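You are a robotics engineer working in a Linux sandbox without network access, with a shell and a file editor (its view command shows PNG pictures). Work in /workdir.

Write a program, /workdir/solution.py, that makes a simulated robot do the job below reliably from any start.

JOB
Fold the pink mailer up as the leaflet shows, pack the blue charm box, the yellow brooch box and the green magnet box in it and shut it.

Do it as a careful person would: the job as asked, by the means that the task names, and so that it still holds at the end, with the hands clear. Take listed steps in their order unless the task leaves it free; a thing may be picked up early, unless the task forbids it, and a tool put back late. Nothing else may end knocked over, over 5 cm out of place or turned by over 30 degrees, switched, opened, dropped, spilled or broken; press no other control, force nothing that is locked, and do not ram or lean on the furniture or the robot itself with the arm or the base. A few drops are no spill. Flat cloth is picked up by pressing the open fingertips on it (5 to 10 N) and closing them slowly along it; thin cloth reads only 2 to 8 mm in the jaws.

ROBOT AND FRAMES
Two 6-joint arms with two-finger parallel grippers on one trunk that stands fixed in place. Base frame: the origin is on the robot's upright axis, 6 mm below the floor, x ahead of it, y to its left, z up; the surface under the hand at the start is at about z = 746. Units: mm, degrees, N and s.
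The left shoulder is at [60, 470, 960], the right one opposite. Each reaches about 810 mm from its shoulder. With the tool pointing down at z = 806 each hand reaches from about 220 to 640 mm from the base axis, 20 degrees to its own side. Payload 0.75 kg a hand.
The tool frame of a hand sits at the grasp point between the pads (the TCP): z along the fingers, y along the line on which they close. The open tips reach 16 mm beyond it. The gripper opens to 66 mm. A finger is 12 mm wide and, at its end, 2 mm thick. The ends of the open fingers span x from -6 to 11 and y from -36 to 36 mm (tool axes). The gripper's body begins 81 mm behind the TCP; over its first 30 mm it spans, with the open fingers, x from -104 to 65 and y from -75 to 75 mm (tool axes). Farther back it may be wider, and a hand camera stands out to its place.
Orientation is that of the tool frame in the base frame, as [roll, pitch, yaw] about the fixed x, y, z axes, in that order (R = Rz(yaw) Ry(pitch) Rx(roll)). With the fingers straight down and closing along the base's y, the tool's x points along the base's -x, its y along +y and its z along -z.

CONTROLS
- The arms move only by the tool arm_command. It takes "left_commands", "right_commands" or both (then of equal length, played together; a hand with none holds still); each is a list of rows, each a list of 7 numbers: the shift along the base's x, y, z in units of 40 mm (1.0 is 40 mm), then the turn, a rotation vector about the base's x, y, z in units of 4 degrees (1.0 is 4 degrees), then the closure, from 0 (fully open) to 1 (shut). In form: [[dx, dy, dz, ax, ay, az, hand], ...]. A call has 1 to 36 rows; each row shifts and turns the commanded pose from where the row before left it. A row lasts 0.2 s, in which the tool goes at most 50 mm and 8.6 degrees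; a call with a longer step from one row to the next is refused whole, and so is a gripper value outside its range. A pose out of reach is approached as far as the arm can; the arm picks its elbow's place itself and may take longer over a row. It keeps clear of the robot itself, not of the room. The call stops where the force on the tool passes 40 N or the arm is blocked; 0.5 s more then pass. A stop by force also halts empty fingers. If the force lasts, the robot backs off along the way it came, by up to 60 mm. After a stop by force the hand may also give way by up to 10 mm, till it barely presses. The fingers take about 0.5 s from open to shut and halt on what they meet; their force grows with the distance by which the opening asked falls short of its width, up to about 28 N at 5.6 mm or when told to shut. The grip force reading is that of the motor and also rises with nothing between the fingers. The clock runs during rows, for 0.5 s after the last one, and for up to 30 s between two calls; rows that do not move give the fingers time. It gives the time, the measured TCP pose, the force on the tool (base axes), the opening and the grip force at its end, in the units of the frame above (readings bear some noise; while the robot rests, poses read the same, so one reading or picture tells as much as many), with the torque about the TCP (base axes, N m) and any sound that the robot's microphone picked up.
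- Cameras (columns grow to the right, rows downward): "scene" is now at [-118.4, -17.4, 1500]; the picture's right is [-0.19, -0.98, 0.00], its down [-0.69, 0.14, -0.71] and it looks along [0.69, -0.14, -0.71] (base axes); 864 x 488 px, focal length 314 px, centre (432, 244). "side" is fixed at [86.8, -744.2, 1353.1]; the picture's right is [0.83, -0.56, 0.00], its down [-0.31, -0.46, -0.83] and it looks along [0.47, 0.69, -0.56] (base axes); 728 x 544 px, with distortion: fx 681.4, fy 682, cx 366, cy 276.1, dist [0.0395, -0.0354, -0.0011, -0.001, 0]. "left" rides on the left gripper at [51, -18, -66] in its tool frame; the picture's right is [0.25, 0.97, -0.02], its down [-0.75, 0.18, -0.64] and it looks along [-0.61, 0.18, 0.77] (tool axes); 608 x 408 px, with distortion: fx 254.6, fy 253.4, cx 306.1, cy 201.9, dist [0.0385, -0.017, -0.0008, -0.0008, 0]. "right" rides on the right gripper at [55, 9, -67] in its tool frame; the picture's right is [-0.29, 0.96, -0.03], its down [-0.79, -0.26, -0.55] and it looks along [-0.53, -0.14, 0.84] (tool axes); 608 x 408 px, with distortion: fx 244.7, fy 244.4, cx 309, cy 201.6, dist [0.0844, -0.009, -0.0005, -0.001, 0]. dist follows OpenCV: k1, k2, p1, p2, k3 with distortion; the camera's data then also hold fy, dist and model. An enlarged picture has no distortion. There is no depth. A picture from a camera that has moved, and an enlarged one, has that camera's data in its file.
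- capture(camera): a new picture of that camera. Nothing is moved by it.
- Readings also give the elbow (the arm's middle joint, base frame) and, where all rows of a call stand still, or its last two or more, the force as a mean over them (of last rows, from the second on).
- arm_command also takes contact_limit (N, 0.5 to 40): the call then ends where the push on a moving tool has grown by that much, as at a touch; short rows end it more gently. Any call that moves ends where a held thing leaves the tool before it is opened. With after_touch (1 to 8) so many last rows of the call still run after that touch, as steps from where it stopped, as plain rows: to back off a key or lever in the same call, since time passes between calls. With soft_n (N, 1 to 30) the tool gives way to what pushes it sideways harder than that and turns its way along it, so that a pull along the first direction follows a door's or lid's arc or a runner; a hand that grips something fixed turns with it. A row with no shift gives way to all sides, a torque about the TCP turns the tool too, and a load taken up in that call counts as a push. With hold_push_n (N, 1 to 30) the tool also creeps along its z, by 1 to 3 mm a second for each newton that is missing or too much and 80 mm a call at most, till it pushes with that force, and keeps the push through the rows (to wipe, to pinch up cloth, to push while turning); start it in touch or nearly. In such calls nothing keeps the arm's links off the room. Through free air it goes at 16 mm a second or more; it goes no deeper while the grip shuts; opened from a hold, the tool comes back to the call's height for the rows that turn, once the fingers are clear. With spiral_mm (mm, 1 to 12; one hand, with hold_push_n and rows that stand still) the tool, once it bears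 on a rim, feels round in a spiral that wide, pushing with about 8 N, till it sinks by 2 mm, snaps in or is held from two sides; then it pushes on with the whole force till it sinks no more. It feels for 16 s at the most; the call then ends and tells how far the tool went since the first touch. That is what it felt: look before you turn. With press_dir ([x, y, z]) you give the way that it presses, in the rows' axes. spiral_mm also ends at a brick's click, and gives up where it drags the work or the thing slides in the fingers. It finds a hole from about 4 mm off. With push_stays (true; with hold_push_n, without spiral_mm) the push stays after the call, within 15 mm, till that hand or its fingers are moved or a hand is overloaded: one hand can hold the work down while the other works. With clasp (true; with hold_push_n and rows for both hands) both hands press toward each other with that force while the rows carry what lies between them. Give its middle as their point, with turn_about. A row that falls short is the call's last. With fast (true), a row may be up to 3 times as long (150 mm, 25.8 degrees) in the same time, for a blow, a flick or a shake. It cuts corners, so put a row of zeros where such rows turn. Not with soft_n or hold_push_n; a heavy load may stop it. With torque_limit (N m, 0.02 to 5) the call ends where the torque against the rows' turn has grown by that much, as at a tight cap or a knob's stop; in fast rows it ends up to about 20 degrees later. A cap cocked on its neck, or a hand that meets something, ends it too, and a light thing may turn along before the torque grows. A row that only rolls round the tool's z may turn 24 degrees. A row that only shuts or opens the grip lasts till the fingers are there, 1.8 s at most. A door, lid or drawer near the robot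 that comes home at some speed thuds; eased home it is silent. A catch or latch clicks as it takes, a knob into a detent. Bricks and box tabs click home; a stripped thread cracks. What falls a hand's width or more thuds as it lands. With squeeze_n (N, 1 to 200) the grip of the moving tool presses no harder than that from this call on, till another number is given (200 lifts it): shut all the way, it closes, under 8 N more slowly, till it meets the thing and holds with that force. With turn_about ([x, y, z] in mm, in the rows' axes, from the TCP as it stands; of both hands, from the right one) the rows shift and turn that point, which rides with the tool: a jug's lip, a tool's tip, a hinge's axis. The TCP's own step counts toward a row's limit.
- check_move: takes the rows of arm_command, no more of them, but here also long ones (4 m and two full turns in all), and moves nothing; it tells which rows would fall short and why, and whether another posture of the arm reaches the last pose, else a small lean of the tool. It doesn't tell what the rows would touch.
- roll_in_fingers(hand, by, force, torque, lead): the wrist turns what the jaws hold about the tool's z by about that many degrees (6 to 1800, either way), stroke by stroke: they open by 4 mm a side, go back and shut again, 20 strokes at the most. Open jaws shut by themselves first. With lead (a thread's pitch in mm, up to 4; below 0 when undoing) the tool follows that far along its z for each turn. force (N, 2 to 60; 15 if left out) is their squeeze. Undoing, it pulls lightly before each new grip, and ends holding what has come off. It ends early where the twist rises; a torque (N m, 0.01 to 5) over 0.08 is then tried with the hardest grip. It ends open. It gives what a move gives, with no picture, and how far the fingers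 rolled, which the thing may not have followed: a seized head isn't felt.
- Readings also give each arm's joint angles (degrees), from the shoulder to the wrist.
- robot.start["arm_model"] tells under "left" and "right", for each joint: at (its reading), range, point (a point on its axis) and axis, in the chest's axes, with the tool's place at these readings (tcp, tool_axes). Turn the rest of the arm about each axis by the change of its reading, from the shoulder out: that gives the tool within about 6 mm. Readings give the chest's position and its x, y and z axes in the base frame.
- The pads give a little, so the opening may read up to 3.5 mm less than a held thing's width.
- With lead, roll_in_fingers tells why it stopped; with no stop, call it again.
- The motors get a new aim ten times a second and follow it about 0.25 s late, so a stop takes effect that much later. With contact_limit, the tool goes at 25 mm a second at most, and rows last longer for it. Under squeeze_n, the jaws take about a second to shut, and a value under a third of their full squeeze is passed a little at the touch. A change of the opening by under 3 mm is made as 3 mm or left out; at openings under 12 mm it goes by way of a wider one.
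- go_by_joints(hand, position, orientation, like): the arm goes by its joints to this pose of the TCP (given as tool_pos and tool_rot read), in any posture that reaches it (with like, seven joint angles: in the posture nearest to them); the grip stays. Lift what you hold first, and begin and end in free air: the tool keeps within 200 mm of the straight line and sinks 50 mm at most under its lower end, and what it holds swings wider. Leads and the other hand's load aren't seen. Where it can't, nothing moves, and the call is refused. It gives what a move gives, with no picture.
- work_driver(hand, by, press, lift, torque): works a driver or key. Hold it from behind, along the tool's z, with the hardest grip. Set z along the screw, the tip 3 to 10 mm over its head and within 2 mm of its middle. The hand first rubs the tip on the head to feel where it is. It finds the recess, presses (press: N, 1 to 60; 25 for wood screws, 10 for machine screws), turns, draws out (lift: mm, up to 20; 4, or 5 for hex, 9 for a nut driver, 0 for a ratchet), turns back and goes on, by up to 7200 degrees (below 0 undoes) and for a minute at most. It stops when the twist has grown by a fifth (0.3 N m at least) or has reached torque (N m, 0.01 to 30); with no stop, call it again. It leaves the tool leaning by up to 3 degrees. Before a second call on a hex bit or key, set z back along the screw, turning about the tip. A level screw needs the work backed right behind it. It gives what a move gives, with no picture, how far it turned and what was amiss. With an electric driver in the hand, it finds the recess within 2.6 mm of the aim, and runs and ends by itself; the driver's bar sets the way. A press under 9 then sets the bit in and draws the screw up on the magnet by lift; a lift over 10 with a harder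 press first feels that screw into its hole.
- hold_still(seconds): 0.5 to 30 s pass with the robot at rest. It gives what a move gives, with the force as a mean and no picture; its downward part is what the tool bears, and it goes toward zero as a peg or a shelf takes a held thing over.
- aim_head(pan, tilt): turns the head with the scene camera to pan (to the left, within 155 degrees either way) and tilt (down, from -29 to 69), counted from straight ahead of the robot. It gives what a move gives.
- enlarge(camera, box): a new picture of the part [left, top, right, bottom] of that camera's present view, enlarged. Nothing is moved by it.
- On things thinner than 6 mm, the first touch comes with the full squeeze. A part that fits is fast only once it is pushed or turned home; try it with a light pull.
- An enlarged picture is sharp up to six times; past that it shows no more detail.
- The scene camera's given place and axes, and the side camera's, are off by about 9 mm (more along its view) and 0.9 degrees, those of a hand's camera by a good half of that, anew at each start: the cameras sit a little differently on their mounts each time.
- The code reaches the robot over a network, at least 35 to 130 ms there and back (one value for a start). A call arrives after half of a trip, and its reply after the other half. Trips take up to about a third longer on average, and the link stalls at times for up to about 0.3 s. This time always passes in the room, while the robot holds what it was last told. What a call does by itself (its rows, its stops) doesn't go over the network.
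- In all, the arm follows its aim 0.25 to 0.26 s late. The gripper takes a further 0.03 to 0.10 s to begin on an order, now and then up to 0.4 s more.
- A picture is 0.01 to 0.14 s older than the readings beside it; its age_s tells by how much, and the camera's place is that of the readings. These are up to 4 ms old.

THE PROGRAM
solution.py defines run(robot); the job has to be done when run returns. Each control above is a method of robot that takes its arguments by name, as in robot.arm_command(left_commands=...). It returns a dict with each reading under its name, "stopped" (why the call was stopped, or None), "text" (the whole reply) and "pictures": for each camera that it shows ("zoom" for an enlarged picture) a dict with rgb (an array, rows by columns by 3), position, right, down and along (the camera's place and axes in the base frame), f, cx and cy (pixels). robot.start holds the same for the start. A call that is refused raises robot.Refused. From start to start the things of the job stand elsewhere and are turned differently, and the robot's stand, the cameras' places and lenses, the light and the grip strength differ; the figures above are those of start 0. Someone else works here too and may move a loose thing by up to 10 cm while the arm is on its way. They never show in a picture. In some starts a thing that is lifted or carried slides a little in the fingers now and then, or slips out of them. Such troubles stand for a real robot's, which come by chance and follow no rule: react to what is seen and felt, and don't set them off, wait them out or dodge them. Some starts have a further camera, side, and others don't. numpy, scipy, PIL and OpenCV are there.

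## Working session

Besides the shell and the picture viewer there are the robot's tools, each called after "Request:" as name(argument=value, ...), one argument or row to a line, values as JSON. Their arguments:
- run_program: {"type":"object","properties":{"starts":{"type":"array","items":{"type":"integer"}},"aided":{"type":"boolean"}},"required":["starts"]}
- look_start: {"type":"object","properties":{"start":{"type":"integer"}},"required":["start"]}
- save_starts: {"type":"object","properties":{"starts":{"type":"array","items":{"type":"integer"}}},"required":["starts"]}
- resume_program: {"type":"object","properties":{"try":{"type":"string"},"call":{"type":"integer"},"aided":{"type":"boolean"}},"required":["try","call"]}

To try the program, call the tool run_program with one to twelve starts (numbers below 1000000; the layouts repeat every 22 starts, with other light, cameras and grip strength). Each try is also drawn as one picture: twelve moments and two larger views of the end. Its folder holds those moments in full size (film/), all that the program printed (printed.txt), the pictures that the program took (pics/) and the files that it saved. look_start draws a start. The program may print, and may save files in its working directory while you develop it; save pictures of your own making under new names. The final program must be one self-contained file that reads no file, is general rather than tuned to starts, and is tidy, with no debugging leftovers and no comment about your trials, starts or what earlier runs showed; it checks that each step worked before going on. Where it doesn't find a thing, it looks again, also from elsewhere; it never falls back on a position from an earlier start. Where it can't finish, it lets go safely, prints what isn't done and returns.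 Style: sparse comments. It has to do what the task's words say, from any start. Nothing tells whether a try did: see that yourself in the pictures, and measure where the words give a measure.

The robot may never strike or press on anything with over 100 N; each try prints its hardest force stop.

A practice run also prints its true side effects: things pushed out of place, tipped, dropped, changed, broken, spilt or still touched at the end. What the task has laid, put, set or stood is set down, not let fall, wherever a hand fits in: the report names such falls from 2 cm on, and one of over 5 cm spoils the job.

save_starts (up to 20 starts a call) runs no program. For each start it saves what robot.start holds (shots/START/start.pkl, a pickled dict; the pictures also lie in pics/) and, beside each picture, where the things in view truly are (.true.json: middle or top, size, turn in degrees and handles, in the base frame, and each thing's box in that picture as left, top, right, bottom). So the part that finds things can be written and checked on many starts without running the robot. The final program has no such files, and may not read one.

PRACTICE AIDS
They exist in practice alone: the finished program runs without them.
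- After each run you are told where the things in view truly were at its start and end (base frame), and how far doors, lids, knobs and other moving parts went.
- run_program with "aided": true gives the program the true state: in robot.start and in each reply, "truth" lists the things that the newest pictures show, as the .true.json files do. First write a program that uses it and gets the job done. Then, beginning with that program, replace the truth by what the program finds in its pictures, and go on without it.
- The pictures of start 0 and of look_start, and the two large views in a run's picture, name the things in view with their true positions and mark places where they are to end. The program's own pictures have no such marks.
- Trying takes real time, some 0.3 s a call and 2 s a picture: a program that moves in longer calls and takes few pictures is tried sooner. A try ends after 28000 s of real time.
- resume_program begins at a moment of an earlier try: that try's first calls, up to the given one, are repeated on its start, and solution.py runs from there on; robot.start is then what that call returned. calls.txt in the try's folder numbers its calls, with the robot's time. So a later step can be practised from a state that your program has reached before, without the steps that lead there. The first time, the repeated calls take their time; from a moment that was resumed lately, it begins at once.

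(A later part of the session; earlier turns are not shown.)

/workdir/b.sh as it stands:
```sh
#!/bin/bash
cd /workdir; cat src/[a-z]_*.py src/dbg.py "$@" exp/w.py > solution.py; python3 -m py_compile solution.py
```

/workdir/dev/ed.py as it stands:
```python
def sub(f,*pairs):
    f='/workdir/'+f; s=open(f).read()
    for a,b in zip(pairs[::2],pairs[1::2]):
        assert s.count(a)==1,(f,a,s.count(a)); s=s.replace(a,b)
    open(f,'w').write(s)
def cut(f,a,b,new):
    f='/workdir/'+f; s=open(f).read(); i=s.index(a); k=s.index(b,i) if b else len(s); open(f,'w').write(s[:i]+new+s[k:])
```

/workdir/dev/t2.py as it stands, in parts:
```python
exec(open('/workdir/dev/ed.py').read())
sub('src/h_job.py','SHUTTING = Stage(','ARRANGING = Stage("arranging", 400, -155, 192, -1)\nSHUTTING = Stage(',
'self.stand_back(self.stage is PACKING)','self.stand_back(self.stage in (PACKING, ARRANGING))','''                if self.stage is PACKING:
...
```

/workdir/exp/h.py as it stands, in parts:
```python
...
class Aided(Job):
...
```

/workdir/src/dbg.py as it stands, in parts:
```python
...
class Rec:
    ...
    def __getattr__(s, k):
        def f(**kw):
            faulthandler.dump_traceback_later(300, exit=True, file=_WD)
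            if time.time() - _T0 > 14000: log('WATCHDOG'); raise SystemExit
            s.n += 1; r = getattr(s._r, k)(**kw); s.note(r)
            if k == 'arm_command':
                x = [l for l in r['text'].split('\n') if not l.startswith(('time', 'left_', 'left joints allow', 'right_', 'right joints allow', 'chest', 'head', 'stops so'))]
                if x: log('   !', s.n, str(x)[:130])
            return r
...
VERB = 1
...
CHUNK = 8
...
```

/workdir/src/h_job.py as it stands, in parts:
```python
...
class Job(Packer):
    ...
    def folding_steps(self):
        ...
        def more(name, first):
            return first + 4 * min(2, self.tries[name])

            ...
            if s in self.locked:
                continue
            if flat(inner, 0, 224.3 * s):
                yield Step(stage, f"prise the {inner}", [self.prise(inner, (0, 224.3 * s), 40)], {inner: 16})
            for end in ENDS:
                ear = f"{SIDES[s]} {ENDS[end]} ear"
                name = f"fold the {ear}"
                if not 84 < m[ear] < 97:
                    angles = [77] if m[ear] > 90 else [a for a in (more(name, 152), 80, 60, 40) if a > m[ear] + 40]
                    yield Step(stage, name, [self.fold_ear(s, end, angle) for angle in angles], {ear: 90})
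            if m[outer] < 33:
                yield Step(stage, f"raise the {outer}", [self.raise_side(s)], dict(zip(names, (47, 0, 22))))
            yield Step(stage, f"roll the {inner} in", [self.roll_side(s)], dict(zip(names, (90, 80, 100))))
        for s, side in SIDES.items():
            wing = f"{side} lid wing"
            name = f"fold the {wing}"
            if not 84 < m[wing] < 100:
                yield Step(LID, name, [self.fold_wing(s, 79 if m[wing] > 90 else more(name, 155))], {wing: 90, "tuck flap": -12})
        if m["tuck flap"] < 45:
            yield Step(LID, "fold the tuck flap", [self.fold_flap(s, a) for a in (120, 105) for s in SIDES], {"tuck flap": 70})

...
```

Request:
resume_program(
  try="071_start26",
  call=73,
  aided=true,
)

```text
start 26: the program ran to its end; ended at 309 s after 58 calls; force stops 0; side effects: mailer left inner is still touched; picture: runs/079_start26/film.png
truly, at the start (base frame, mm): pink mailer middle [352.0, -175.0, 738.0], turned -107.0 degrees; blue charm box middle [356.0, 130.0, 749.0], turned -27.0 degrees; pink mailer inside top [356.0, -176.0, 739.0], turned -107.0 degrees; yellow brooch box middle [432.0, 106.0, 749.0], turned 86.0 degrees; green magnet box middle [269.0, 134.0, 749.0], turned 88.0 degrees; white order tray middle [344.0, 126.0, 742.0], turned -96.0 degrees; pink mailer left inner wall middle [410.0, 11.0, 738.0], turned to 0.0 degrees (shut 90.0, open 0.0); pink mailer back wall middle [436.0, -201.0, 738.0], turned to -0.0 degrees (shut 90.0, open 0.0); pink mailer left wall top middle [400.0, -22.0, 738.0], turned to 0.0 degrees (shut 90.0, open 0.0); pink mailer left front ear middle [304.0, -39.0, 738.0], turned to -0.0 degrees (shut 90.0, open 0.0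); pink mailer front wall middle [268.0, -148.0, 738.0], turned to 0.0 degrees (shut 90.0, open 0.0); pink mailer left outer wall middle [389.0, -55.0, 738.0], turned to -0.0 degrees (shut 90.0, open 0.0); pink mailer right outer wall middle [314.0, -294.0, 738.0], turned to -0.0 degrees (shut 90.0, open 0.0); pink mailer right back ear middle [400.0, -310.0, 738.0], turned to 0.0 degrees (shut 90.0, open 0.0); pink mailer left back ear middle [469.0, -91.0, 738.0], turned to 0.0 degrees (shut 90.0, open 0.0); pink mailer right front ear middle [235.0, -258.0, 738.0], turned to -0.0 degrees (shut 90.0, open 0.0)
truly, at the end (base frame, mm): pink mailer middle [364.0, -239.0, 738.0], turned -76.0 degrees; blue charm box middle [356.0, 130.0, 749.0], turned -27.0 degrees; pink mailer inside top [368.0, -238.0, 739.0], turned -76.0 degrees; yellow brooch box middle [432.0, 106.0, 749.0], turned 86.0 degrees; green magnet box middle [269.0, 134.0, 749.0], turned 88.0 degrees; pink mailer left inner wall middle [317.0, -51.0, 738.0], turned to 0.4 degrees (shut 90.0, open 0.0); pink mailer left wall top middle [326.0, -84.0, 738.0], turned to -0.3 degrees (shut 90.0, open 0.0); pink mailer right front ear middle [309.0, -372.0, 746.0], turned to 0.8 degrees (shut 90.0, open 0.0); pink mailer left outer wall middle [334.0, -118.0, 738.0], turned to -0.1 degrees (shut 90.0, open 0.0); pink mailer right outer wall middle [395.0, -361.0, 738.0], turned to 0.0 degrees (shut 90.0, open 0.0); pink mailer right wall top middle [403.0, -394.0, 738.0], turned to 0.3 degrees (shut 90.0, open 0.0); pink mailer front wall middle [280.0, -260.0, 746.0], turned to 15.2 degrees (shut 90.0, open 0.0); pink mailer left back ear middle [421.0, -107.0, 738.0], turned to 0.0 degrees (shut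 90.0, open 0.0); pink mailer left front ear middle [253.0, -149.0, 746.0], turned to 0.0 degrees (shut 90.0, open 0.0); pink mailer right inner wall middle [411.0, -428.0, 738.0], turned to 0.0 degrees (shut 90.0, open 0.0); pink mailer right back ear middle [476.0, -330.0, 738.0], turned to 0.1 degrees (shut 90.0, open 0.0)
truly, parts that move: pink mailer left inner wall turns from 90 (shut) to 0 (open) degrees: 0 at the start, 0 to 0.4 on the way, 0.4 at the end; pink mailer back wall turns from 90 (shut) to 0 (open) degrees: -0 at the start, -0 to -0 on the way, -0 at the end; pink mailer left wall top turns from 90 (shut) to 0 (open) degrees: 0 at the start, -0.4 to 0 on the way, -0.3 at the end; pink mailer left front ear turns from 90 (shut) to 0 (open) degrees: -0 at the start, -0 to -0 on the way, 0 at the end; pink mailer front wall turns from 90 (shut) to 0 (open) degrees: 0 at the start, 0 to 39 on the way, 15.2 at the end; pink mailer left outer wall turns from 90 (shut) to 0 (open) degrees: -0 at the start, -0.1 to -0 on the way, -0.1 at the end; pink mailer right outer wall turns from 90 (shut) to 0 (open) degrees: -0 at the start, -0 to -0 on the way, 0 at the end; pink mailer right back ear turns from 90 (shut) to 0 (open) degrees: 0 at the start, 0 to 0.1 on the way, 0.1 at the end
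```

```bash
cd /workdir && cut -c1-150 runs/079*/log.txt | grep -v '^  File\|^    [a-z]'
```

```text
   plan r 7@-166 7@-166 40@13 40@13 27@14 13@14 0@-180
      gripped 0.09 8.52 [1.6 0.5] -41.74 [-40.6   2.8] 9.0 [1.6, -0.7, 15.7]
   lifted 36.3
      gripped -0.1 8.53 [2.3 0.8] -41.64 [-40.6   2.9] 8.2 [0.9, -3.3, 14.9]
   lifted 36.9
      gripped 0.15 6.85 [2.5 0.8] -42.41 [-41.8   2.9] 8.8 [4.5, -0.5, 14.7]
   lifted 36.0
      gripped -0.02 8.01 [3.  0.3] -41.7 [-40.2   2.7] 8.7 [3.6, -2.5, 13.8]
   lifted 34.7
      gripped -0.01 9.45 [3.3 0.8] -40.56 [-39.5   2.8] 8.8 [5.0, -1.3, 16.8]
   lifted 36.0
      gripped 0.03 7.31 [4.  0.6] -41.51 [-40.4   2.8] 8.3 [5.6, -1.5, 15.4]
   lifted 35.3
      gripped 0.0 7.52 [3.7 0.8] -59.08 [-58.6   3.1] 16.4 [-0.8, -0.5, 21.2]
      rocked 56.4 10.1 [-19  -6  29] 39.0
```

```bash
cd /workdir && python3 - <<'E'
import sys; sys.path.insert(0,'dev')
from ed import *
sub('src/h_job.py','if not 84 < m[wing] < 100:','if not 82 < m[wing] < 97:','more(name, 155)','more(name, 152)')
sub('src/dbg.py','dump_traceback_later(300','dump_traceback_later(1200')
E
cat > exp/e.py <<'E'
_real = run
def run(robot):
    global Job, CHUNK, VERB; VERB = 0; CHUNK = 99
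    Job = Aided; Aided.side = None
    _real(Rec(robot))
E
./b.sh exp/h.py exp/e.py; python3 -m pyflakes solution.py | head; nproc
```

```text
2
python3.13: No module named pyflakes
```

Request:
run_program(
  starts=[44,45,46,47,48,49,50,51,52,53,54],
  aided=true,
)

```text
start 44: the program ran to its end; ended at 854 s after 325 calls; force stops 1, the hardest at 40 N; side effects: none; picture: runs/080_start44/film.png
truly, at the start (base frame, mm): pink mailer middle [407.0, -212.0, 747.0], turned -87.0 degrees; blue charm box middle [514.0, 93.0, 759.0], turned -51.0 degrees; pink mailer inside top [411.0, -212.0, 749.0], turned -87.0 degrees; yellow brooch box middle [340.0, 71.0, 759.0], turned -22.0 degrees; green magnet box middle [420.0, 90.0, 759.0], turned 131.0 degrees; white order tray middle [423.0, 79.0, 752.0], turned -85.0 degrees; pink mailer left inner wall middle [397.0, -18.0, 747.0], turned to 0.0 degrees (shut 90.0, open 0.0); pink mailer left wall top middle [398.0, -52.0, 747.0], turned to 0.0 degrees (shut 90.0, open 0.0); pink mailer left outer wall middle [400.0, -87.0, 747.0], turned to -0.0 degrees (shut 90.0, open 0.0); pink mailer left front ear middle [314.0, -102.0, 747.0], turned to -0.0 degrees (shut 90.0, open 0.0); pink mailer front wall middle [320.0, -217.0, 747.0], turned to 0.0 degrees (shut 90.0, open 0.0); pink mailer left back ear middle [487.0, -92.0, 747.0], turned to 0.0 degrees (shut 90.0, open 0.0); apple doll arm middle [542.0, 261.0, 767.0], turned -87.0 degrees; pink mailer right front ear middle [327.0, -332.0, 747.0], turned to -0.0 degrees (shut 90.0, open 0.0); pink mailer right outer wall middle [414.0, -337.0, 747.0], turned to -0.0 degrees (shut 90.0, open 0.0); pink mailer back wall middle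 [495.0, -207.0, 747.0], turned to -0.0 degrees (shut 90.0, open 0.0)
truly, at the end (base frame, mm): pink mailer middle [416.0, -148.0, 747.0], turned 102.0 degrees; blue charm box middle [514.0, 95.0, 759.0], turned -53.0 degrees; pink mailer inside top [412.0, -148.0, 749.0], turned 102.0 degrees; yellow brooch box middle [339.0, 78.0, 759.0], turned -24.0 degrees; green magnet box middle [420.0, 95.0, 759.0], turned 129.0 degrees; pink mailer left lid wing middle [379.0, -263.0, 865.0], turned to 1.2 degrees (shut 90.0, open 0.0); pink mailer left inner wall middle [456.0, -337.0, 756.0], turned to 15.8 degrees (shut 90.0, open 0.0); pink mailer tuck flap middle [350.0, -162.0, 947.0], turned to 0.2 degrees (shut 90.0, open 0.0); pink mailer left back ear middle [402.0, -258.0, 777.0], turned to 52.2 degrees (shut 90.0, open 0.0); pink mailer left wall top middle [449.0, -304.0, 747.0], turned to -0.0 degrees (shut 90.0, open 0.0); pink mailer lid middle [357.0, -160.0, 865.0], turned to -6.0 degrees (shut 90.0, open 0.0); round doll plinth middle [585.0, 451.0, 804.0], turned -87.0 degrees; pink mailer left outer wall middle [442.0, -270.0, 747.0], turned to 0.0 degrees (shut 90.0, open 0.0); pink doll bodice middle [549.0, 336.0, 771.0], turned -87.0 degrees; pink mailer left front ear middle [500.0, -247.0, 777.0], turned to -11.8 degrees (shut 90.0, open 0.0); white petticoat middle [605.0, 594.0, 761.0], turned -87.0 degrees
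truly, parts that move: pink mailer left inner wall turns from 90 (shut) to 0 (open) degrees: 0 at the start, 0 to 39.3 on the way, 15.8 at the end; pink mailer left wall top turns from 90 (shut) to 0 (open) degrees: 0 at the start, -0.4 to 1.7 on the way, -0 at the end; pink mailer left outer wall turns from 90 (shut) to 0 (open) degrees: -0 at the start, -6.1 to 3.8 on the way, 0 at the end; pink mailer left front ear turns from 90 (shut) to 0 (open) degrees: -0 at the start, -27.1 to -0 on the way, -11.8 at the end; pink mailer front wall turns from 90 (shut) to 0 (open) degrees: 0 at the start, 0 to 147.8 on the way, 90.1 at the end; pink mailer left back ear turns from 90 (shut) to 0 (open) degrees: 0 at the start, -55.6 to 90.5 on the way, 52.2 at the end; pink mailer right front ear turns from 90 (shut) to 0 (open) degrees: -0 at the start, -27.1 to 151 on the way, 89.5 at the end; pink mailer right outer wall turns from 90 (shut) to 0 (open) degrees: -0 at the start, -0 to 90.4 on the way, 89.6 at the end
Setback: the right arm was stopped in row 24 (right hand): the force on the tool passed its limit at 40 N (the readings are from after the stop); the commanded pose is now the measured one
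Setback: could not fold the left back ear
Not done: could not fold the left back ear. The mailer is not folded or packed or shut.

start 45: the program ran to its end; ended at 253 s after 126 calls; force stops 0; side effects: none; picture: runs/080_start45/film.png
truly, at the start (base frame, mm): pink mailer middle [328.0, -200.0, 740.0], turned -97.0 degrees; blue charm box middle [357.0, 235.0, 751.0], turned 132.0 degrees; pink mailer inside top [332.0, -200.0, 741.0], turned -97.0 degrees; yellow brooch box middle [285.0, 113.0, 751.0], turned 52.0 degrees; green magnet box middle [322.0, 180.0, 751.0], turned 125.0 degrees; white order tray middle [328.0, 162.0, 744.0], turned 147.0 degrees; apple doll arm middle [488.0, 273.0, 760.0], turned -89.0 degrees; pink mailer left inner wall middle [351.0, -7.0, 740.0], turned to 0.0 degrees (shut 90.0, open 0.0); red hat flower middle [563.0, 226.0, 755.0], turned -89.0 degrees; pink mailer left wall top middle [347.0, -41.0, 740.0], turned to 0.0 degrees (shut 90.0, open 0.0); pink doll bodice middle [500.0, 348.0, 764.0], turned -89.0 degrees; yellow doll collar middle [567.0, 287.0, 754.0], turned -89.0 degrees; pink mailer left outer wall middle [343.0, -76.0, 740.0], turned to -0.0 degrees (shut 90.0, open 0.0); pink mailer left front ear middle [255.0, -75.0, 740.0], turned to -0.0 degrees (shut 90.0, open 0.0); pink mailer front wall middle [241.0, -189.0, 740.0], turned to 0.0 degrees (shut 90.0, open 0.0); pink mailer left back ear middle [427.0, -96.0, 740.0], turned to 0.0 degrees (shut 90.0, open 0.0)
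truly, at the end (base frame, mm): pink mailer middle [357.0, -140.0, 740.0], turned -123.0 degrees; blue charm box middle [359.0, 240.0, 751.0], turned 133.0 degrees; pink mailer inside top [361.0, -142.0, 741.0], turned -123.0 degrees; yellow brooch box middle [288.0, 116.0, 751.0], turned 53.0 degrees; green magnet box middle [324.0, 184.0, 751.0], turned 126.0 degrees; pink mailer right back ear middle [367.0, -283.0, 740.0], turned to 0.0 degrees (shut 90.0, open 0.0); pink mailer right lid wing middle [446.0, -324.0, 740.0], turned to 0.0 degrees (shut 90.0, open 0.0); pink mailer right inner wall middle [251.0, -302.0, 740.0], turned to -0.0 degrees (shut 90.0, open 0.0); pink mailer right wall top middle [270.0, -273.0, 740.0], turned to 0.2 degrees (shut 90.0, open 0.0); pink mailer right outer wall middle [289.0, -244.0, 740.0], turned to 0.0 degrees (shut 90.0, open 0.0); pink doll bodice middle [500.0, 348.0, 764.0], turned -89.0 degrees; round doll plinth middle [541.0, 462.0, 796.0], turned -89.0 degrees; apple doll arm middle [488.0, 273.0, 760.0], turned -89.0 degrees; doll work board middle [574.0, 462.0, 748.0], turned -89.0 degrees; plain doll arm middle [554.0, 356.0, 756.0], turned -89.0 degrees; pink mailer lid middle [503.0, -236.0, 740.0], turned to 0.0 degrees (shut 90.0, open 0.0)
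truly, parts that move: pink mailer left inner wall turns from 90 (shut) to 0 (open) degrees: 0 at the start, 0 to 0.3 on the way, 0 at the end; pink mailer left wall top turns from 90 (shut) to 0 (open) degrees: 0 at the start, -0.3 to 0 on the way, -0 at the end; pink mailer left outer wall turns from 90 (shut) to 0 (open) degrees: -0 at the start, -0 to -0 on the way, 0 at the end; pink mailer left front ear turns from 90 (shut) to 0 (open) degrees: -0 at the start, -0 to -0 on the way, -0 at the end; pink mailer front wall turns from 90 (shut) to 0 (open) degrees: 0 at the start, 0 to 0 on the way, 0 at the end; pink mailer left back ear turns from 90 (shut) to 0 (open) degrees: 0 at the start, 0 to 0 on the way, 0 at the end; pink mailer back wall turns from 90 (shut) to 0 (open) degrees: -0 at the start, -0 to -0 on the way, -0 at the end; pink mailer left lid wing turns from 90 (shut) to 0 (open) degrees: 0 at the start, 0 to 0 on the way, 0 at the end
Setback: the right arm cannot follow its path
Setback: the right hand does not get to its aim
Setback: the right arm cannot follow its path
Setback: the right hand does not get to its aim
Setback: the right hand does not get to its aim
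Setback: the right hand does not get to its aim
Not done: the right hand does not get to its aim. The mailer is not folded or packed or shut.

start 46: the program ran to its end; ended at 899 s after 341 calls; force stops 1, the hardest at 40 N; side effects: mailer flap is still touched; picture: runs/080_start46/film.png
truly, at the start (base frame, mm): pink mailer middle [372.0, -267.0, 734.0], turned -108.0 degrees; blue charm box middle [302.0, 51.0, 745.0], turned 89.0 degrees; pink mailer inside top [376.0, -268.0, 735.0], turned -108.0 degrees; yellow brooch box middle [371.0, 60.0, 745.0], turned 106.0 degrees; green magnet box middle [230.0, 27.0, 745.0], turned -87.0 degrees; white order tray middle [299.0, 47.0, 738.0], turned -89.0 degrees; pink mailer back wall middle [456.0, -293.0, 734.0], turned to -0.0 degrees (shut 90.0, open 0.0); apple doll arm middle [432.0, 223.0, 755.0], turned -87.0 degrees; pink mailer right outer wall middle [334.0, -386.0, 734.0], turned to -0.0 degrees (shut 90.0, open 0.0); pink mailer right back ear middle [420.0, -402.0, 734.0], turned to 0.0 degrees (shut 90.0, open 0.0); pink mailer left inner wall middle [431.0, -82.0, 734.0], turned to 0.0 degrees (shut 90.0, open 0.0); red hat flower middle [512.0, 176.0, 750.0], turned -87.0 degrees; pink mailer front wall middle [289.0, -240.0, 734.0], turned to 0.0 degrees (shut 90.0, open 0.0); pink mailer right wall top middle [324.0, -419.0, 734.0], turned to 0.0 degrees (shut 90.0, open 0.0); pink mailer left wall top middle [421.0, -114.0, 734.0], turned to 0.0 degrees (shut 90.0, open 0.0); pink mailer right front ear middle [255.0, -350.0, 734.0], turned to -0.0 degrees (shut 90.0, open 0.0)
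truly, at the end (base frame, mm): pink mailer middle [400.0, -140.0, 764.0], turned 101.0 degrees; blue charm box middle [302.0, 51.0, 745.0], turned 89.0 degrees; pink mailer inside top [396.0, -141.0, 763.0], turned 101.0 degrees; yellow brooch box middle [371.0, 60.0, 745.0], turned 106.0 degrees; green magnet box middle [230.0, 27.0, 745.0], turned -87.0 degrees; pink mailer left inner wall middle [432.0, -329.0, 781.0], turned to 15.8 degrees (shut 90.0, open 0.0); round doll plinth middle [480.0, 425.0, 791.0], turned -87.0 degrees; pink mailer left lid wing middle [286.0, -268.0, 789.0], turned to -1.5 degrees (shut 90.0, open 0.0); pink mailer left wall top middle [430.0, -297.0, 772.0], turned to -0.2 degrees (shut 90.0, open 0.0); pink doll bodice middle [441.0, 302.0, 759.0], turned -87.0 degrees; pink mailer left back ear middle [344.0, -263.0, 762.0], turned to -37.0 degrees (shut 90.0, open 0.0); pink mailer left front ear middle [462.0, -241.0, 825.0], turned to -14.8 degrees (shut 90.0, open 0.0); white petticoat middle [503.0, 576.0, 749.0], turned -87.0 degrees; doll work board middle [515.0, 426.0, 742.0], turned -87.0 degrees; pink mailer left outer wall middle [423.0, -262.0, 770.0], turned to 0.0 degrees (shut 90.0, open 0.0); plain doll arm middle [498.0, 314.0, 751.0], turned -87.0 degrees
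truly, parts that move: pink mailer back wall turns from 90 (shut) to 0 (open) degrees: -0 at the start, -1.5 to 92 on the way, 87.6 at the end; pink mailer right outer wall turns from 90 (shut) to 0 (open) degrees: -0 at the start, -0.1 to 90.5 on the way, 89.6 at the end; pink mailer right back ear turns from 90 (shut) to 0 (open) degrees: 0 at the start, -75.9 to 154.2 on the way, 89.5 at the end; pink mailer left inner wall turns from 90 (shut) to 0 (open) degrees: 0 at the start, 0 to 39.6 on the way, 15.8 at the end; pink mailer front wall turns from 90 (shut) to 0 (open) degrees: 0 at the start, 0 to 149.4 on the way, 90.5 at the end; pink mailer right wall top turns from 90 (shut) to 0 (open) degrees: 0 at the start, -0.2 to 97.6 on the way, 94.9 at the end; pink mailer left wall top turns from 90 (shut) to 0 (open) degrees: 0 at the start, -0.4 to 2.5 on the way, -0.2 at the end; pink mailer right front ear turns from 90 (shut) to 0 (open) degrees: -0 at the start, -32 to 150.7 on the way, 89.5 at the end
Setback: the right arm was stopped in row 6 (right hand): the force on the tool passed its limit at 40 N (the readings are from after the stop); the commanded pose is now the measured one
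Setback: the mailer cannot be made out
Setback: the mailer cannot be made out
Setback: the mailer cannot be made out
Not done: the mailer cannot be made out. The mailer is not folded or packed or shut.

start 47: the program ran to its end; ended at 1710 s after 621 calls; force stops 0; side effects: none; picture: runs/080_start47/film.png
truly, at the start (base frame, mm): pink mailer middle [404.0, -231.0, 735.0], turned -104.0 degrees; blue charm box middle [519.0, 41.0, 746.0], turned -116.0 degrees; pink mailer inside top [408.0, -232.0, 736.0], turned -104.0 degrees; yellow brooch box middle [358.0, 82.0, 746.0], turned -101.0 degrees; green magnet box middle [436.0, 68.0, 746.0], turned 82.0 degrees; white order tray middle [440.0, 59.0, 739.0], turned 79.0 degrees; pink mailer back wall middle [489.0, -252.0, 735.0], turned to -0.0 degrees (shut 90.0, open 0.0); pink mailer front wall middle [319.0, -210.0, 735.0], turned to 0.0 degrees (shut 90.0, open 0.0); pink mailer right outer wall middle [374.0, -352.0, 735.0], turned to -0.0 degrees (shut 90.0, open 0.0); pink mailer right back ear middle [460.0, -363.0, 735.0], turned to 0.0 degrees (shut 90.0, open 0.0); pink mailer left inner wall middle [450.0, -43.0, 735.0], turned to 0.0 degrees (shut 90.0, open 0.0); pink mailer left outer wall middle [434.0, -110.0, 735.0], turned to -0.0 degrees (shut 90.0, open 0.0); pink mailer left back ear middle [515.0, -140.0, 735.0], turned to 0.0 degrees (shut 90.0, open 0.0); pink mailer right front ear middle [292.0, -322.0, 735.0], turned to -0.0 degrees (shut 90.0, open 0.0); pink mailer right wall top middle [365.0, -386.0, 735.0], turned to 0.0 degrees (shut 90.0, open 0.0); pink mailer left front ear middle [347.0, -99.0, 735.0], turned to -0.0 degrees (shut 90.0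, open 0.0)
truly, at the end (base frame, mm): pink mailer middle [380.0, -211.0, 735.0], turned 88.0 degrees; blue charm box middle [379.0, -213.0, 745.0], turned -3.0 degrees; pink mailer inside top [376.0, -211.0, 736.0], turned 88.0 degrees; yellow brooch box middle [377.0, -266.0, 745.0], turned -7.0 degrees; green magnet box middle [377.0, -162.0, 745.0], turned -177.0 degrees; pink mailer left wall top middle [377.0, -301.0, 798.0], turned to 79.4 degrees (shut 90.0, open 0.0); pink mailer left back ear middle [346.0, -300.0, 764.0], turned to 89.5 degrees (shut 90.0, open 0.0); pink mailer left outer wall middle [376.0, -305.0, 766.0], turned to 89.7 degrees (shut 90.0, open 0.0); pink mailer left lid wing middle [376.0, -294.0, 772.0], turned to 89.1 degrees (shut 90.0, open 0.0); pink mailer left inner wall middle [377.0, -298.0, 768.0], turned to 99.8 degrees (shut 90.0, open 0.0); pink mailer left front ear middle [408.0, -303.0, 765.0], turned to 89.5 degrees (shut 90.0, open 0.0); pink doll bodice middle [510.0, 363.0, 760.0], turned -86.0 degrees; round doll plinth middle [547.0, 489.0, 791.0], turned -86.0 degrees; pink mailer lid middle [379.0, -211.0, 795.0], turned to 91.5 degrees (shut 90.0, open 0.0); apple doll arm middle [503.0, 281.0, 756.0], turned -86.0 degrees; pink mailer back wall middle [324.0, -209.0, 766.0], turned to 90.9 degrees (shut 90.0, open 0.0)
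truly, parts that move: pink mailer back wall turns from 90 (shut) to 0 (open) degrees: -0 at the start, -1.5 to 91.8 on the way, 90.9 at the end; pink mailer front wall turns from 90 (shut) to 0 (open) degrees: 0 at the start, 0 to 147.8 on the way, 89.4 at the end; pink mailer right outer wall turns from 90 (shut) to 0 (open) degrees: -0 at the start, -8.8 to 90.4 on the way, 89.6 at the end; pink mailer right back ear turns from 90 (shut) to 0 (open) degrees: 0 at the start, -76 to 155.1 on the way, 89.5 at the end; pink mailer left inner wall turns from 90 (shut) to 0 (open) degrees: 0 at the start, 0 to 110.3 on the way, 99.8 at the end; pink mailer left outer wall turns from 90 (shut) to 0 (open) degrees: -0 at the start, -9.8 to 90.3 on the way, 89.7 at the end; pink mailer left back ear turns from 90 (shut) to 0 (open) degrees: 0 at the start, -76.9 to 153.3 on the way, 89.5 at the end; pink mailer right front ear turns from 90 (shut) to 0 (open) degrees: -0 at the start, -27.5 to 151.6 on the way, 89.5 at the end
Setback: the right arm cannot follow its path
Setback: the right arm cannot follow its path
The mailer is folded, packed and shut.

start 48: the program ran to its end; ended at 1282 s after 497 calls; force stops 4, the hardest at 48 N; side effects: none; picture: runs/080_start48/film.png
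truly, at the start (base frame, mm): pink mailer middle [352.0, -175.0, 738.0], turned -107.0 degrees; blue charm box middle [356.0, 130.0, 749.0], turned -27.0 degrees; pink mailer inside top [356.0, -176.0, 739.0], turned -107.0 degrees; yellow brooch box middle [432.0, 106.0, 749.0], turned 86.0 degrees; green magnet box middle [269.0, 134.0, 749.0], turned 88.0 degrees; pink mailer back wall middle [436.0, -201.0, 738.0], turned to -0.0 degrees (shut 90.0, open 0.0); pink mailer right back ear middle [400.0, -310.0, 738.0], turned to 0.0 degrees (shut 90.0, open 0.0); pink mailer lid middle [518.0, -227.0, 738.0], turned to -0.0 degrees (shut 90.0, open 0.0); pink mailer right lid wing middle [487.0, -328.0, 738.0], turned to 0.0 degrees (shut 90.0, open 0.0); pink mailer right outer wall middle [314.0, -294.0, 738.0], turned to -0.0 degrees (shut 90.0, open 0.0); pink mailer left back ear middle [469.0, -91.0, 738.0], turned to 0.0 degrees (shut 90.0, open 0.0); pink mailer right wall top middle [304.0, -327.0, 738.0], turned to 0.0 degrees (shut 90.0, open 0.0); pink mailer tuck flap middle [597.0, -252.0, 738.0], turned to -0.0 degrees (shut 90.0, open 0.0); white order tray middle [344.0, 126.0, 742.0], turned -96.0 degrees; pink mailer left lid wing middle [550.0, -127.0, 738.0], turned to 0.0 degrees (shut 90.0, open 0.0); pink mailer right inner wall middle [294.0, -360.0, 738.0], turned to 0.0 degrees (shut 90.0, open 0.0)
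truly, at the end (base frame, mm): pink mailer middle [393.0, -177.0, 738.0], turned 90.0 degrees; blue charm box middle [356.0, 130.0, 749.0], turned -27.0 degrees; pink mailer inside top [389.0, -177.0, 739.0], turned 90.0 degrees; yellow brooch box middle [432.0, 106.0, 749.0], turned 86.0 degrees; green magnet box middle [269.0, 134.0, 749.0], turned 88.0 degrees; pink mailer left lid wing middle [328.0, -282.0, 855.0], turned to 1.1 degrees (shut 90.0, open 0.0); pink mailer left inner wall middle [392.0, -371.0, 746.0], turned to 14.9 degrees (shut 90.0, open 0.0); pink doll bodice middle [484.0, 409.0, 761.0], turned -91.0 degrees; pink mailer left back ear middle [354.0, -285.0, 767.0], turned to 43.8 degrees (shut 90.0, open 0.0); pink mailer tuck flap middle [315.0, -177.0, 937.0], turned to 0.2 degrees (shut 90.0, open 0.0); pink mailer left wall top middle [392.0, -337.0, 738.0], turned to -0.2 degrees (shut 90.0, open 0.0); round doll plinth middle [528.0, 522.0, 793.0], turned -91.0 degrees; apple doll arm middle [471.0, 335.0, 757.0], turned -91.0 degrees; pink mailer left outer wall middle [392.0, -302.0, 738.0], turned to 0.0 degrees (shut 90.0, open 0.0); pink mailer left front ear middle [455.0, -292.0, 768.0], turned to -14.7 degrees (shut 90.0, open 0.0); teal t-shirt middle [518.0, -583.0, 758.0], its own corners (two of the hem, then the upper outer ends) [[468.0, -606.0, 739.0], [522.0, -578.0, 738.0], [550.0, -646.0, 737.0], [476.0, -468.0, 738.0]], the middle of its top edge [564.0, -549.0, 738.0], 22% lying open
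truly, parts that move: pink mailer back wall turns from 90 (shut) to 0 (open) degrees: -0 at the start, -1.6 to 91.9 on the way, 91.2 at the end; pink mailer right back ear turns from 90 (shut) to 0 (open) degrees: 0 at the start, -57.5 to 155.6 on the way, 89.5 at the end; pink mailer lid turns from 90 (shut) to 0 (open) degrees: -0 at the start, -93.6 to 11.2 on the way, -10.5 at the end; pink mailer right lid wing turns from 90 (shut) to 0 (open) degrees: 0 at the start, -7.1 to 39.8 on the way, 2.4 at the end; pink mailer right outer wall turns from 90 (shut) to 0 (open) degrees: -0 at the start, -0.2 to 90.4 on the way, 89.6 at the end; pink mailer left back ear turns from 90 (shut) to 0 (open) degrees: 0 at the start, -59 to 79.5 on the way, 43.8 at the end; pink mailer right wall top turns from 90 (shut) to 0 (open) degrees: 0 at the start, -0.4 to 95.1 on the way, 94.9 at the end; pink mailer tuck flap turns from 90 (shut) to 0 (open) degrees: -0 at the start, -0 to 0.2 on the way, 0.2 at the end
Setback: the right arm was stopped in row 6 (right hand): the force on the tool passed its limit at 44 N (the readings are from after the stop); the commanded pose is now the measured one
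Setback: the right arm was stopped in row 6 (right hand): the force on the tool passed its limit at 43 N (the readings are from after the stop); the commanded pose is now the measured one
Setback: the right arm was stopped in row 6 (right hand): the force on the tool passed its limit at 48 N (the readings are from after the stop); the commanded pose is now the measured one
Setback: the right arm was stopped in row 25 (right hand): the force on the tool passed its limit at 41 N (the readings are from after the stop); the commanded pose is now the measured one
Setback: the hand has no clear way
Setback: the hand has no clear way
Setback: the hand has no clear way
Setback: the hand has no clear way
Setback: the hand has no clear way
Setback: could not fold the left back ear
Not done: could not fold the left back ear. The mailer is not folded or packed or shut.

start 49: the program ran to its end; ended at 704 s after 337 calls; force stops 0; side effects: none; picture: runs/080_start49/film.png
truly, at the start (base frame, mm): pink mailer middle [306.0, -220.0, 736.0], turned -100.0 degrees; blue charm box middle [308.0, 103.0, 748.0], turned -125.0 degrees; pink mailer inside top [310.0, -221.0, 738.0], turned -100.0 degrees; yellow brooch box middle [350.0, 237.0, 748.0], turned 151.0 degrees; green magnet box middle [330.0, 182.0, 748.0], turned -22.0 degrees; pink mailer lid middle [477.0, -251.0, 736.0], turned to -0.0 degrees (shut 90.0, open 0.0); pink mailer right lid wing middle [459.0, -355.0, 736.0], turned to 0.0 degrees (shut 90.0, open 0.0); pink mailer back wall middle [393.0, -236.0, 736.0], turned to -0.0 degrees (shut 90.0, open 0.0); pink mailer right back ear middle [371.0, -349.0, 736.0], turned to 0.0 degrees (shut 90.0, open 0.0); pink mailer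 tuck flap middle [559.0, -266.0, 736.0], turned to -0.0 degrees (shut 90.0, open 0.0); white order tray middle [330.0, 182.0, 741.0], turned -23.0 degrees; pink mailer left lid wing middle [496.0, -148.0, 736.0], turned to 0.0 degrees (shut 90.0, open 0.0); pink mailer right outer wall middle [284.0, -343.0, 736.0], turned to -0.0 degrees (shut 90.0, open 0.0); pink mailer left back ear middle [411.0, -122.0, 736.0], turned to 0.0 degrees (shut 90.0, open 0.0); pink mailer left inner wall middle [340.0, -29.0, 736.0], turned to 0.0 degrees (shut 90.0, open 0.0); pink mailer right wall top middle [278.0, -378.0, 736.0], turned to 0.0 degrees (shut 90.0, open 0.0)
truly, at the end (base frame, mm): pink mailer middle [375.0, -164.0, 736.0], turned -129.0 degrees; blue charm box middle [308.0, 103.0, 748.0], turned -125.0 degrees; pink mailer inside top [378.0, -166.0, 738.0], turned -129.0 degrees; yellow brooch box middle [350.0, 237.0, 748.0], turned 151.0 degrees; green magnet box middle [330.0, 182.0, 748.0], turned -22.0 degrees; pink mailer right lid wing middle [445.0, -356.0, 736.0], turned to 0.0 degrees (shut 90.0, open 0.0); pink mailer right back ear middle [370.0, -308.0, 736.0], turned to 0.0 degrees (shut 90.0, open 0.0); pink mailer right inner wall middle [253.0, -315.0, 737.0], turned to -0.0 degrees (shut 90.0, open 0.0); pink mailer right wall top middle [274.0, -288.0, 736.0], turned to 0.2 degrees (shut 90.0, open 0.0); pink doll bodice middle [525.0, 363.0, 760.0], turned -93.0 degrees; pink mailer right outer wall middle [296.0, -261.0, 736.0], turned to 0.0 degrees (shut 90.0, open 0.0); teal t-shirt middle [516.0, -625.0, 757.0], its own corners (two of the hem, then the upper outer ends) [[464.0, -645.0, 738.0], [520.0, -620.0, 737.0], [545.0,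 -689.0, 736.0], [479.0, -508.0, 736.0]], the middle of its top edge [564.0, -593.0, 737.0], 22% lying open; round doll plinth middle [577.0, 478.0, 795.0], turned -93.0 degrees; apple doll arm middle [508.0, 286.0, 756.0], turned -93.0 degrees; plain doll arm middle [583.0, 368.0, 753.0], turned -93.0 degrees; pink mailer lid middle [511.0, -273.0, 736.0], turned to 0.0 degrees (shut 90.0, open 0.0)
truly, parts that move: pink mailer lid turns from 90 (shut) to 0 (open) degrees: -0 at the start, -0 to -0 on the way, 0 at the end; pink mailer right lid wing turns from 90 (shut) to 0 (open) degrees: 0 at the start, 0 to 0 on the way, 0 at the end; pink mailer back wall turns from 90 (shut) to 0 (open) degrees: -0 at the start, -0 to -0 on the way, -0 at the end; pink mailer right back ear turns from 90 (shut) to 0 (open) degrees: 0 at the start, 0 to 0 on the way, 0 at the end; pink mailer tuck flap turns from 90 (shut) to 0 (open) degrees: -0 at the start, -0 to -0 on the way, -0 at the end; pink mailer left lid wing turns from 90 (shut) to 0 (open) degrees: 0 at the start, 0 to 0.1 on the way, 0 at the end; pink mailer right outer wall turns from 90 (shut) to 0 (open) degrees: -0 at the start, -0 to -0 on the way, 0 at the end; pink mailer left back ear turns from 90 (shut) to 0 (open) degrees: 0 at the start, 0 to 0 on the way, 0 at the end
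Setback: the edge of the front wall cannot be felt
Setback: the edge of the front wall cannot be felt
Setback: the edge of the front wall cannot be felt
Setback: could not prise the front wall
Not done: could not prise the front wall. The mailer is not folded or packed or shut.

start 50: the program ran to its end; ended at 1489 s after 538 calls; force stops 0; side effects: none; picture: runs/080_start50/film.png
truly, at the start (base frame, mm): pink mailer middle [410.0, -276.0, 751.0], turned -31.0 degrees; blue charm box middle [426.0, 77.0, 763.0], turned 74.0 degrees; pink mailer inside top [412.0, -272.0, 752.0], turned -31.0 degrees; yellow brooch box middle [506.0, 64.0, 763.0], turned 4.0 degrees; green magnet box middle [361.0, 48.0, 763.0], turned 92.0 degrees; pink mailer front wall middle [365.0, -351.0, 751.0], turned to 0.0 degrees (shut 90.0, open 0.0); pink mailer left front ear middle [267.0, -290.0, 751.0], turned to -0.0 degrees (shut 90.0, open 0.0); pink mailer left outer wall middle [304.0, -211.0, 751.0], turned to -0.0 degrees (shut 90.0, open 0.0); white order tray middle [426.0, 68.0, 755.0], turned -76.0 degrees; pink mailer right front ear middle [464.0, -409.0, 751.0], turned to -0.0 degrees (shut 90.0, open 0.0); pink mailer back wall middle [456.0, -200.0, 751.0], turned to -0.0 degrees (shut 90.0, open 0.0); pink mailer left wall top middle [274.0, -193.0, 751.0], turned to -0.0 degrees (shut 90.0, open 0.0); pink mailer right outer wall middle [517.0, -341.0, 751.0], turned to -0.0 degrees (shut 90.0, open 0.0); pink mailer left back ear middle [357.0, -142.0, 751.0], turned to 0.0 degrees (shut 90.0, open 0.0); pink mailer left inner wall middle [244.0, -175.0, 751.0], turned to -0.0 degrees (shut 90.0, open 0.0); pink mailer left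 lid wing middle [411.0, -72.0, 751.0], turned to 0.0 degrees (shut 90.0, open 0.0)
truly, at the end (base frame, mm): pink mailer middle [410.0, -145.0, 751.0], turned 104.0 degrees; blue charm box middle [395.0, -99.0, 762.0], turned -164.0 degrees; pink mailer inside top [407.0, -146.0, 752.0], turned 104.0 degrees; yellow brooch box middle [401.0, -146.0, 762.0], turned -166.0 degrees; green magnet box middle [422.0, -196.0, 762.0], turned -167.0 degrees; pink mailer left wall top middle [432.0, -233.0, 815.0], turned to 80.1 degrees (shut 90.0, open 0.0); pink mailer left back ear middle [402.0, -240.0, 781.0], turned to 89.5 degrees (shut 90.0, open 0.0); pink mailer left outer wall middle [433.0, -236.0, 783.0], turned to 89.6 degrees (shut 90.0, open 0.0); pink mailer left lid wing middle [429.0, -226.0, 789.0], turned to 89.1 degrees (shut 90.0, open 0.0); pink mailer left inner wall middle [431.0, -229.0, 784.0], turned to 99.2 degrees (shut 90.0, open 0.0); pink doll bodice middle [555.0, 364.0, 776.0], turned -89.0 degrees; round doll plinth middle [600.0, 487.0, 808.0], turned -89.0 degrees; pink mailer left front ear middle [463.0, -225.0, 781.0], turned to 89.5 degrees (shut 90.0, open 0.0); apple doll arm middle [543.0, 283.0, 772.0], turned -89.0 degrees; pink mailer back wall middle [356.0, -159.0, 783.0], turned to 90.9 degrees (shut 90.0, open 0.0); pink mailer lid middle [410.0, -145.0, 812.0], turned to 91.4 degrees (shut 90.0, open 0.0)
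truly, parts that move: pink mailer front wall turns from 90 (shut) to 0 (open) degrees: 0 at the start, -0.1 to 147.2 on the way, 89.4 at the end; pink mailer left front ear turns from 90 (shut) to 0 (open) degrees: -0 at the start, -25.5 to 150.1 on the way, 89.5 at the end; pink mailer left outer wall turns from 90 (shut) to 0 (open) degrees: -0 at the start, -8.2 to 90.4 on the way, 89.6 at the end; pink mailer right front ear turns from 90 (shut) to 0 (open) degrees: -0 at the start, -25.5 to 151.8 on the way, 89.5 at the end; pink mailer back wall turns from 90 (shut) to 0 (open) degrees: -0 at the start, -0.3 to 91.4 on the way, 90.9 at the end; pink mailer left wall top turns from 90 (shut) to 0 (open) degrees: -0 at the start, -0.4 to 98.6 on the way, 80.1 at the end; pink mailer right outer wall turns from 90 (shut) to 0 (open) degrees: -0 at the start, -0 to 90.4 on the way, 89.6 at the end; pink mailer left back ear turns from 90 (shut) to 0 (open) degrees: 0 at the start, -77.6 to 154.6 on the way, 89.5 at the end
Setback: the right arm cannot follow its path
The mailer is folded, packed and shut.

start 51: the program ran to its end; ended at 1432 s after 544 calls; force stops 0; side effects: none; picture: runs/080_start51/film.png
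truly, at the start (base frame, mm): pink mailer middle [392.0, -240.0, 751.0], turned -118.0 degrees; blue charm box middle [404.0, 68.0, 763.0], turned 159.0 degrees; pink mailer inside top [396.0, -242.0, 753.0], turned -118.0 degrees; yellow brooch box middle [400.0, 159.0, 763.0], turned 41.0 degrees; green magnet box middle [397.0, 242.0, 763.0], turned 118.0 degrees; white order tray middle [400.0, 159.0, 756.0], turned -178.0 degrees; pink mailer front wall middle [315.0, -199.0, 751.0], turned to 0.0 degrees (shut 90.0, open 0.0); pink mailer left front ear middle [370.0, -98.0, 751.0], turned to -0.0 degrees (shut 90.0, open 0.0); pink mailer left outer wall middle [451.0, -130.0, 751.0], turned to -0.0 degrees (shut 90.0, open 0.0); pink mailer left inner wall middle [484.0, -69.0, 751.0], turned to 0.0 degrees (shut 90.0, open 0.0); pink mailer right front ear middle [262.0, -301.0, 751.0], turned to -0.0 degrees (shut 90.0, open 0.0); pink mailer left wall top middle [468.0, -99.0, 751.0], turned to 0.0 degrees (shut 90.0, open 0.0); pink mailer right outer wall middle [333.0, -350.0, 751.0], turned to -0.0 degrees (shut 90.0, open 0.0); pink mailer back wall middle [470.0, -282.0, 751.0], turned to -0.0 degrees (shut 90.0, open 0.0); pink mailer left back ear middle [523.0, -180.0, 751.0], turned to 0.0 degrees (shut 90.0, open 0.0); apple doll arm middle [576.0, 256.0, 772.0], turned -98.0 degrees
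truly, at the end (base frame, mm): pink mailer middle [411.0, -140.0, 751.0], turned 104.0 degrees; blue charm box middle [421.0, -194.0, 762.0], turned -166.0 degrees; pink mailer inside top [407.0, -141.0, 753.0], turned 104.0 degrees; yellow brooch box middle [395.0, -90.0, 762.0], turned 14.0 degrees; green magnet box middle [408.0, -142.0, 762.0], turned 14.0 degrees; pink mailer left wall top middle [433.0, -227.0, 815.0], turned to 79.9 degrees (shut 90.0, open 0.0); pink mailer left back ear middle [403.0, -235.0, 781.0], turned to 89.5 degrees (shut 90.0, open 0.0); pink mailer left outer wall middle [433.0, -231.0, 783.0], turned to 89.6 degrees (shut 90.0, open 0.0); pink mailer left lid wing middle [430.0, -220.0, 789.0], turned to 89.1 degrees (shut 90.0, open 0.0); pink mailer left inner wall middle [432.0, -224.0, 785.0], turned to 99.3 degrees (shut 90.0, open 0.0); pink mailer left front ear middle [463.0, -220.0, 782.0], turned to 89.5 degrees (shut 90.0, open 0.0); teal t-shirt middle [504.0, -657.0, 772.0], its own corners (two of the hem, then the upper outer ends) [[451.0, -672.0, 753.0], [509.0, -652.0, 751.0], [527.0, -723.0, 751.0], [477.0, -537.0, 751.0]], the middle of its top edge [554.0, -629.0, 752.0], 22% lying open; pink mailer back wall middle [357.0, -153.0, 783.0], turned to 90.9 degrees (shut 90.0, open 0.0); pink mailer lid middle [410.0, -140.0, 812.0], turned to 91.5 degrees (shut 90.0, open 0.0); pink doll bodice middle [600.0, 329.0, 776.0], turned -98.0 degrees; pink mailer tuck flap middle [463.0, -127.0, 782.0], turned to 88.1 degrees (shut 90.0, open 0.0)
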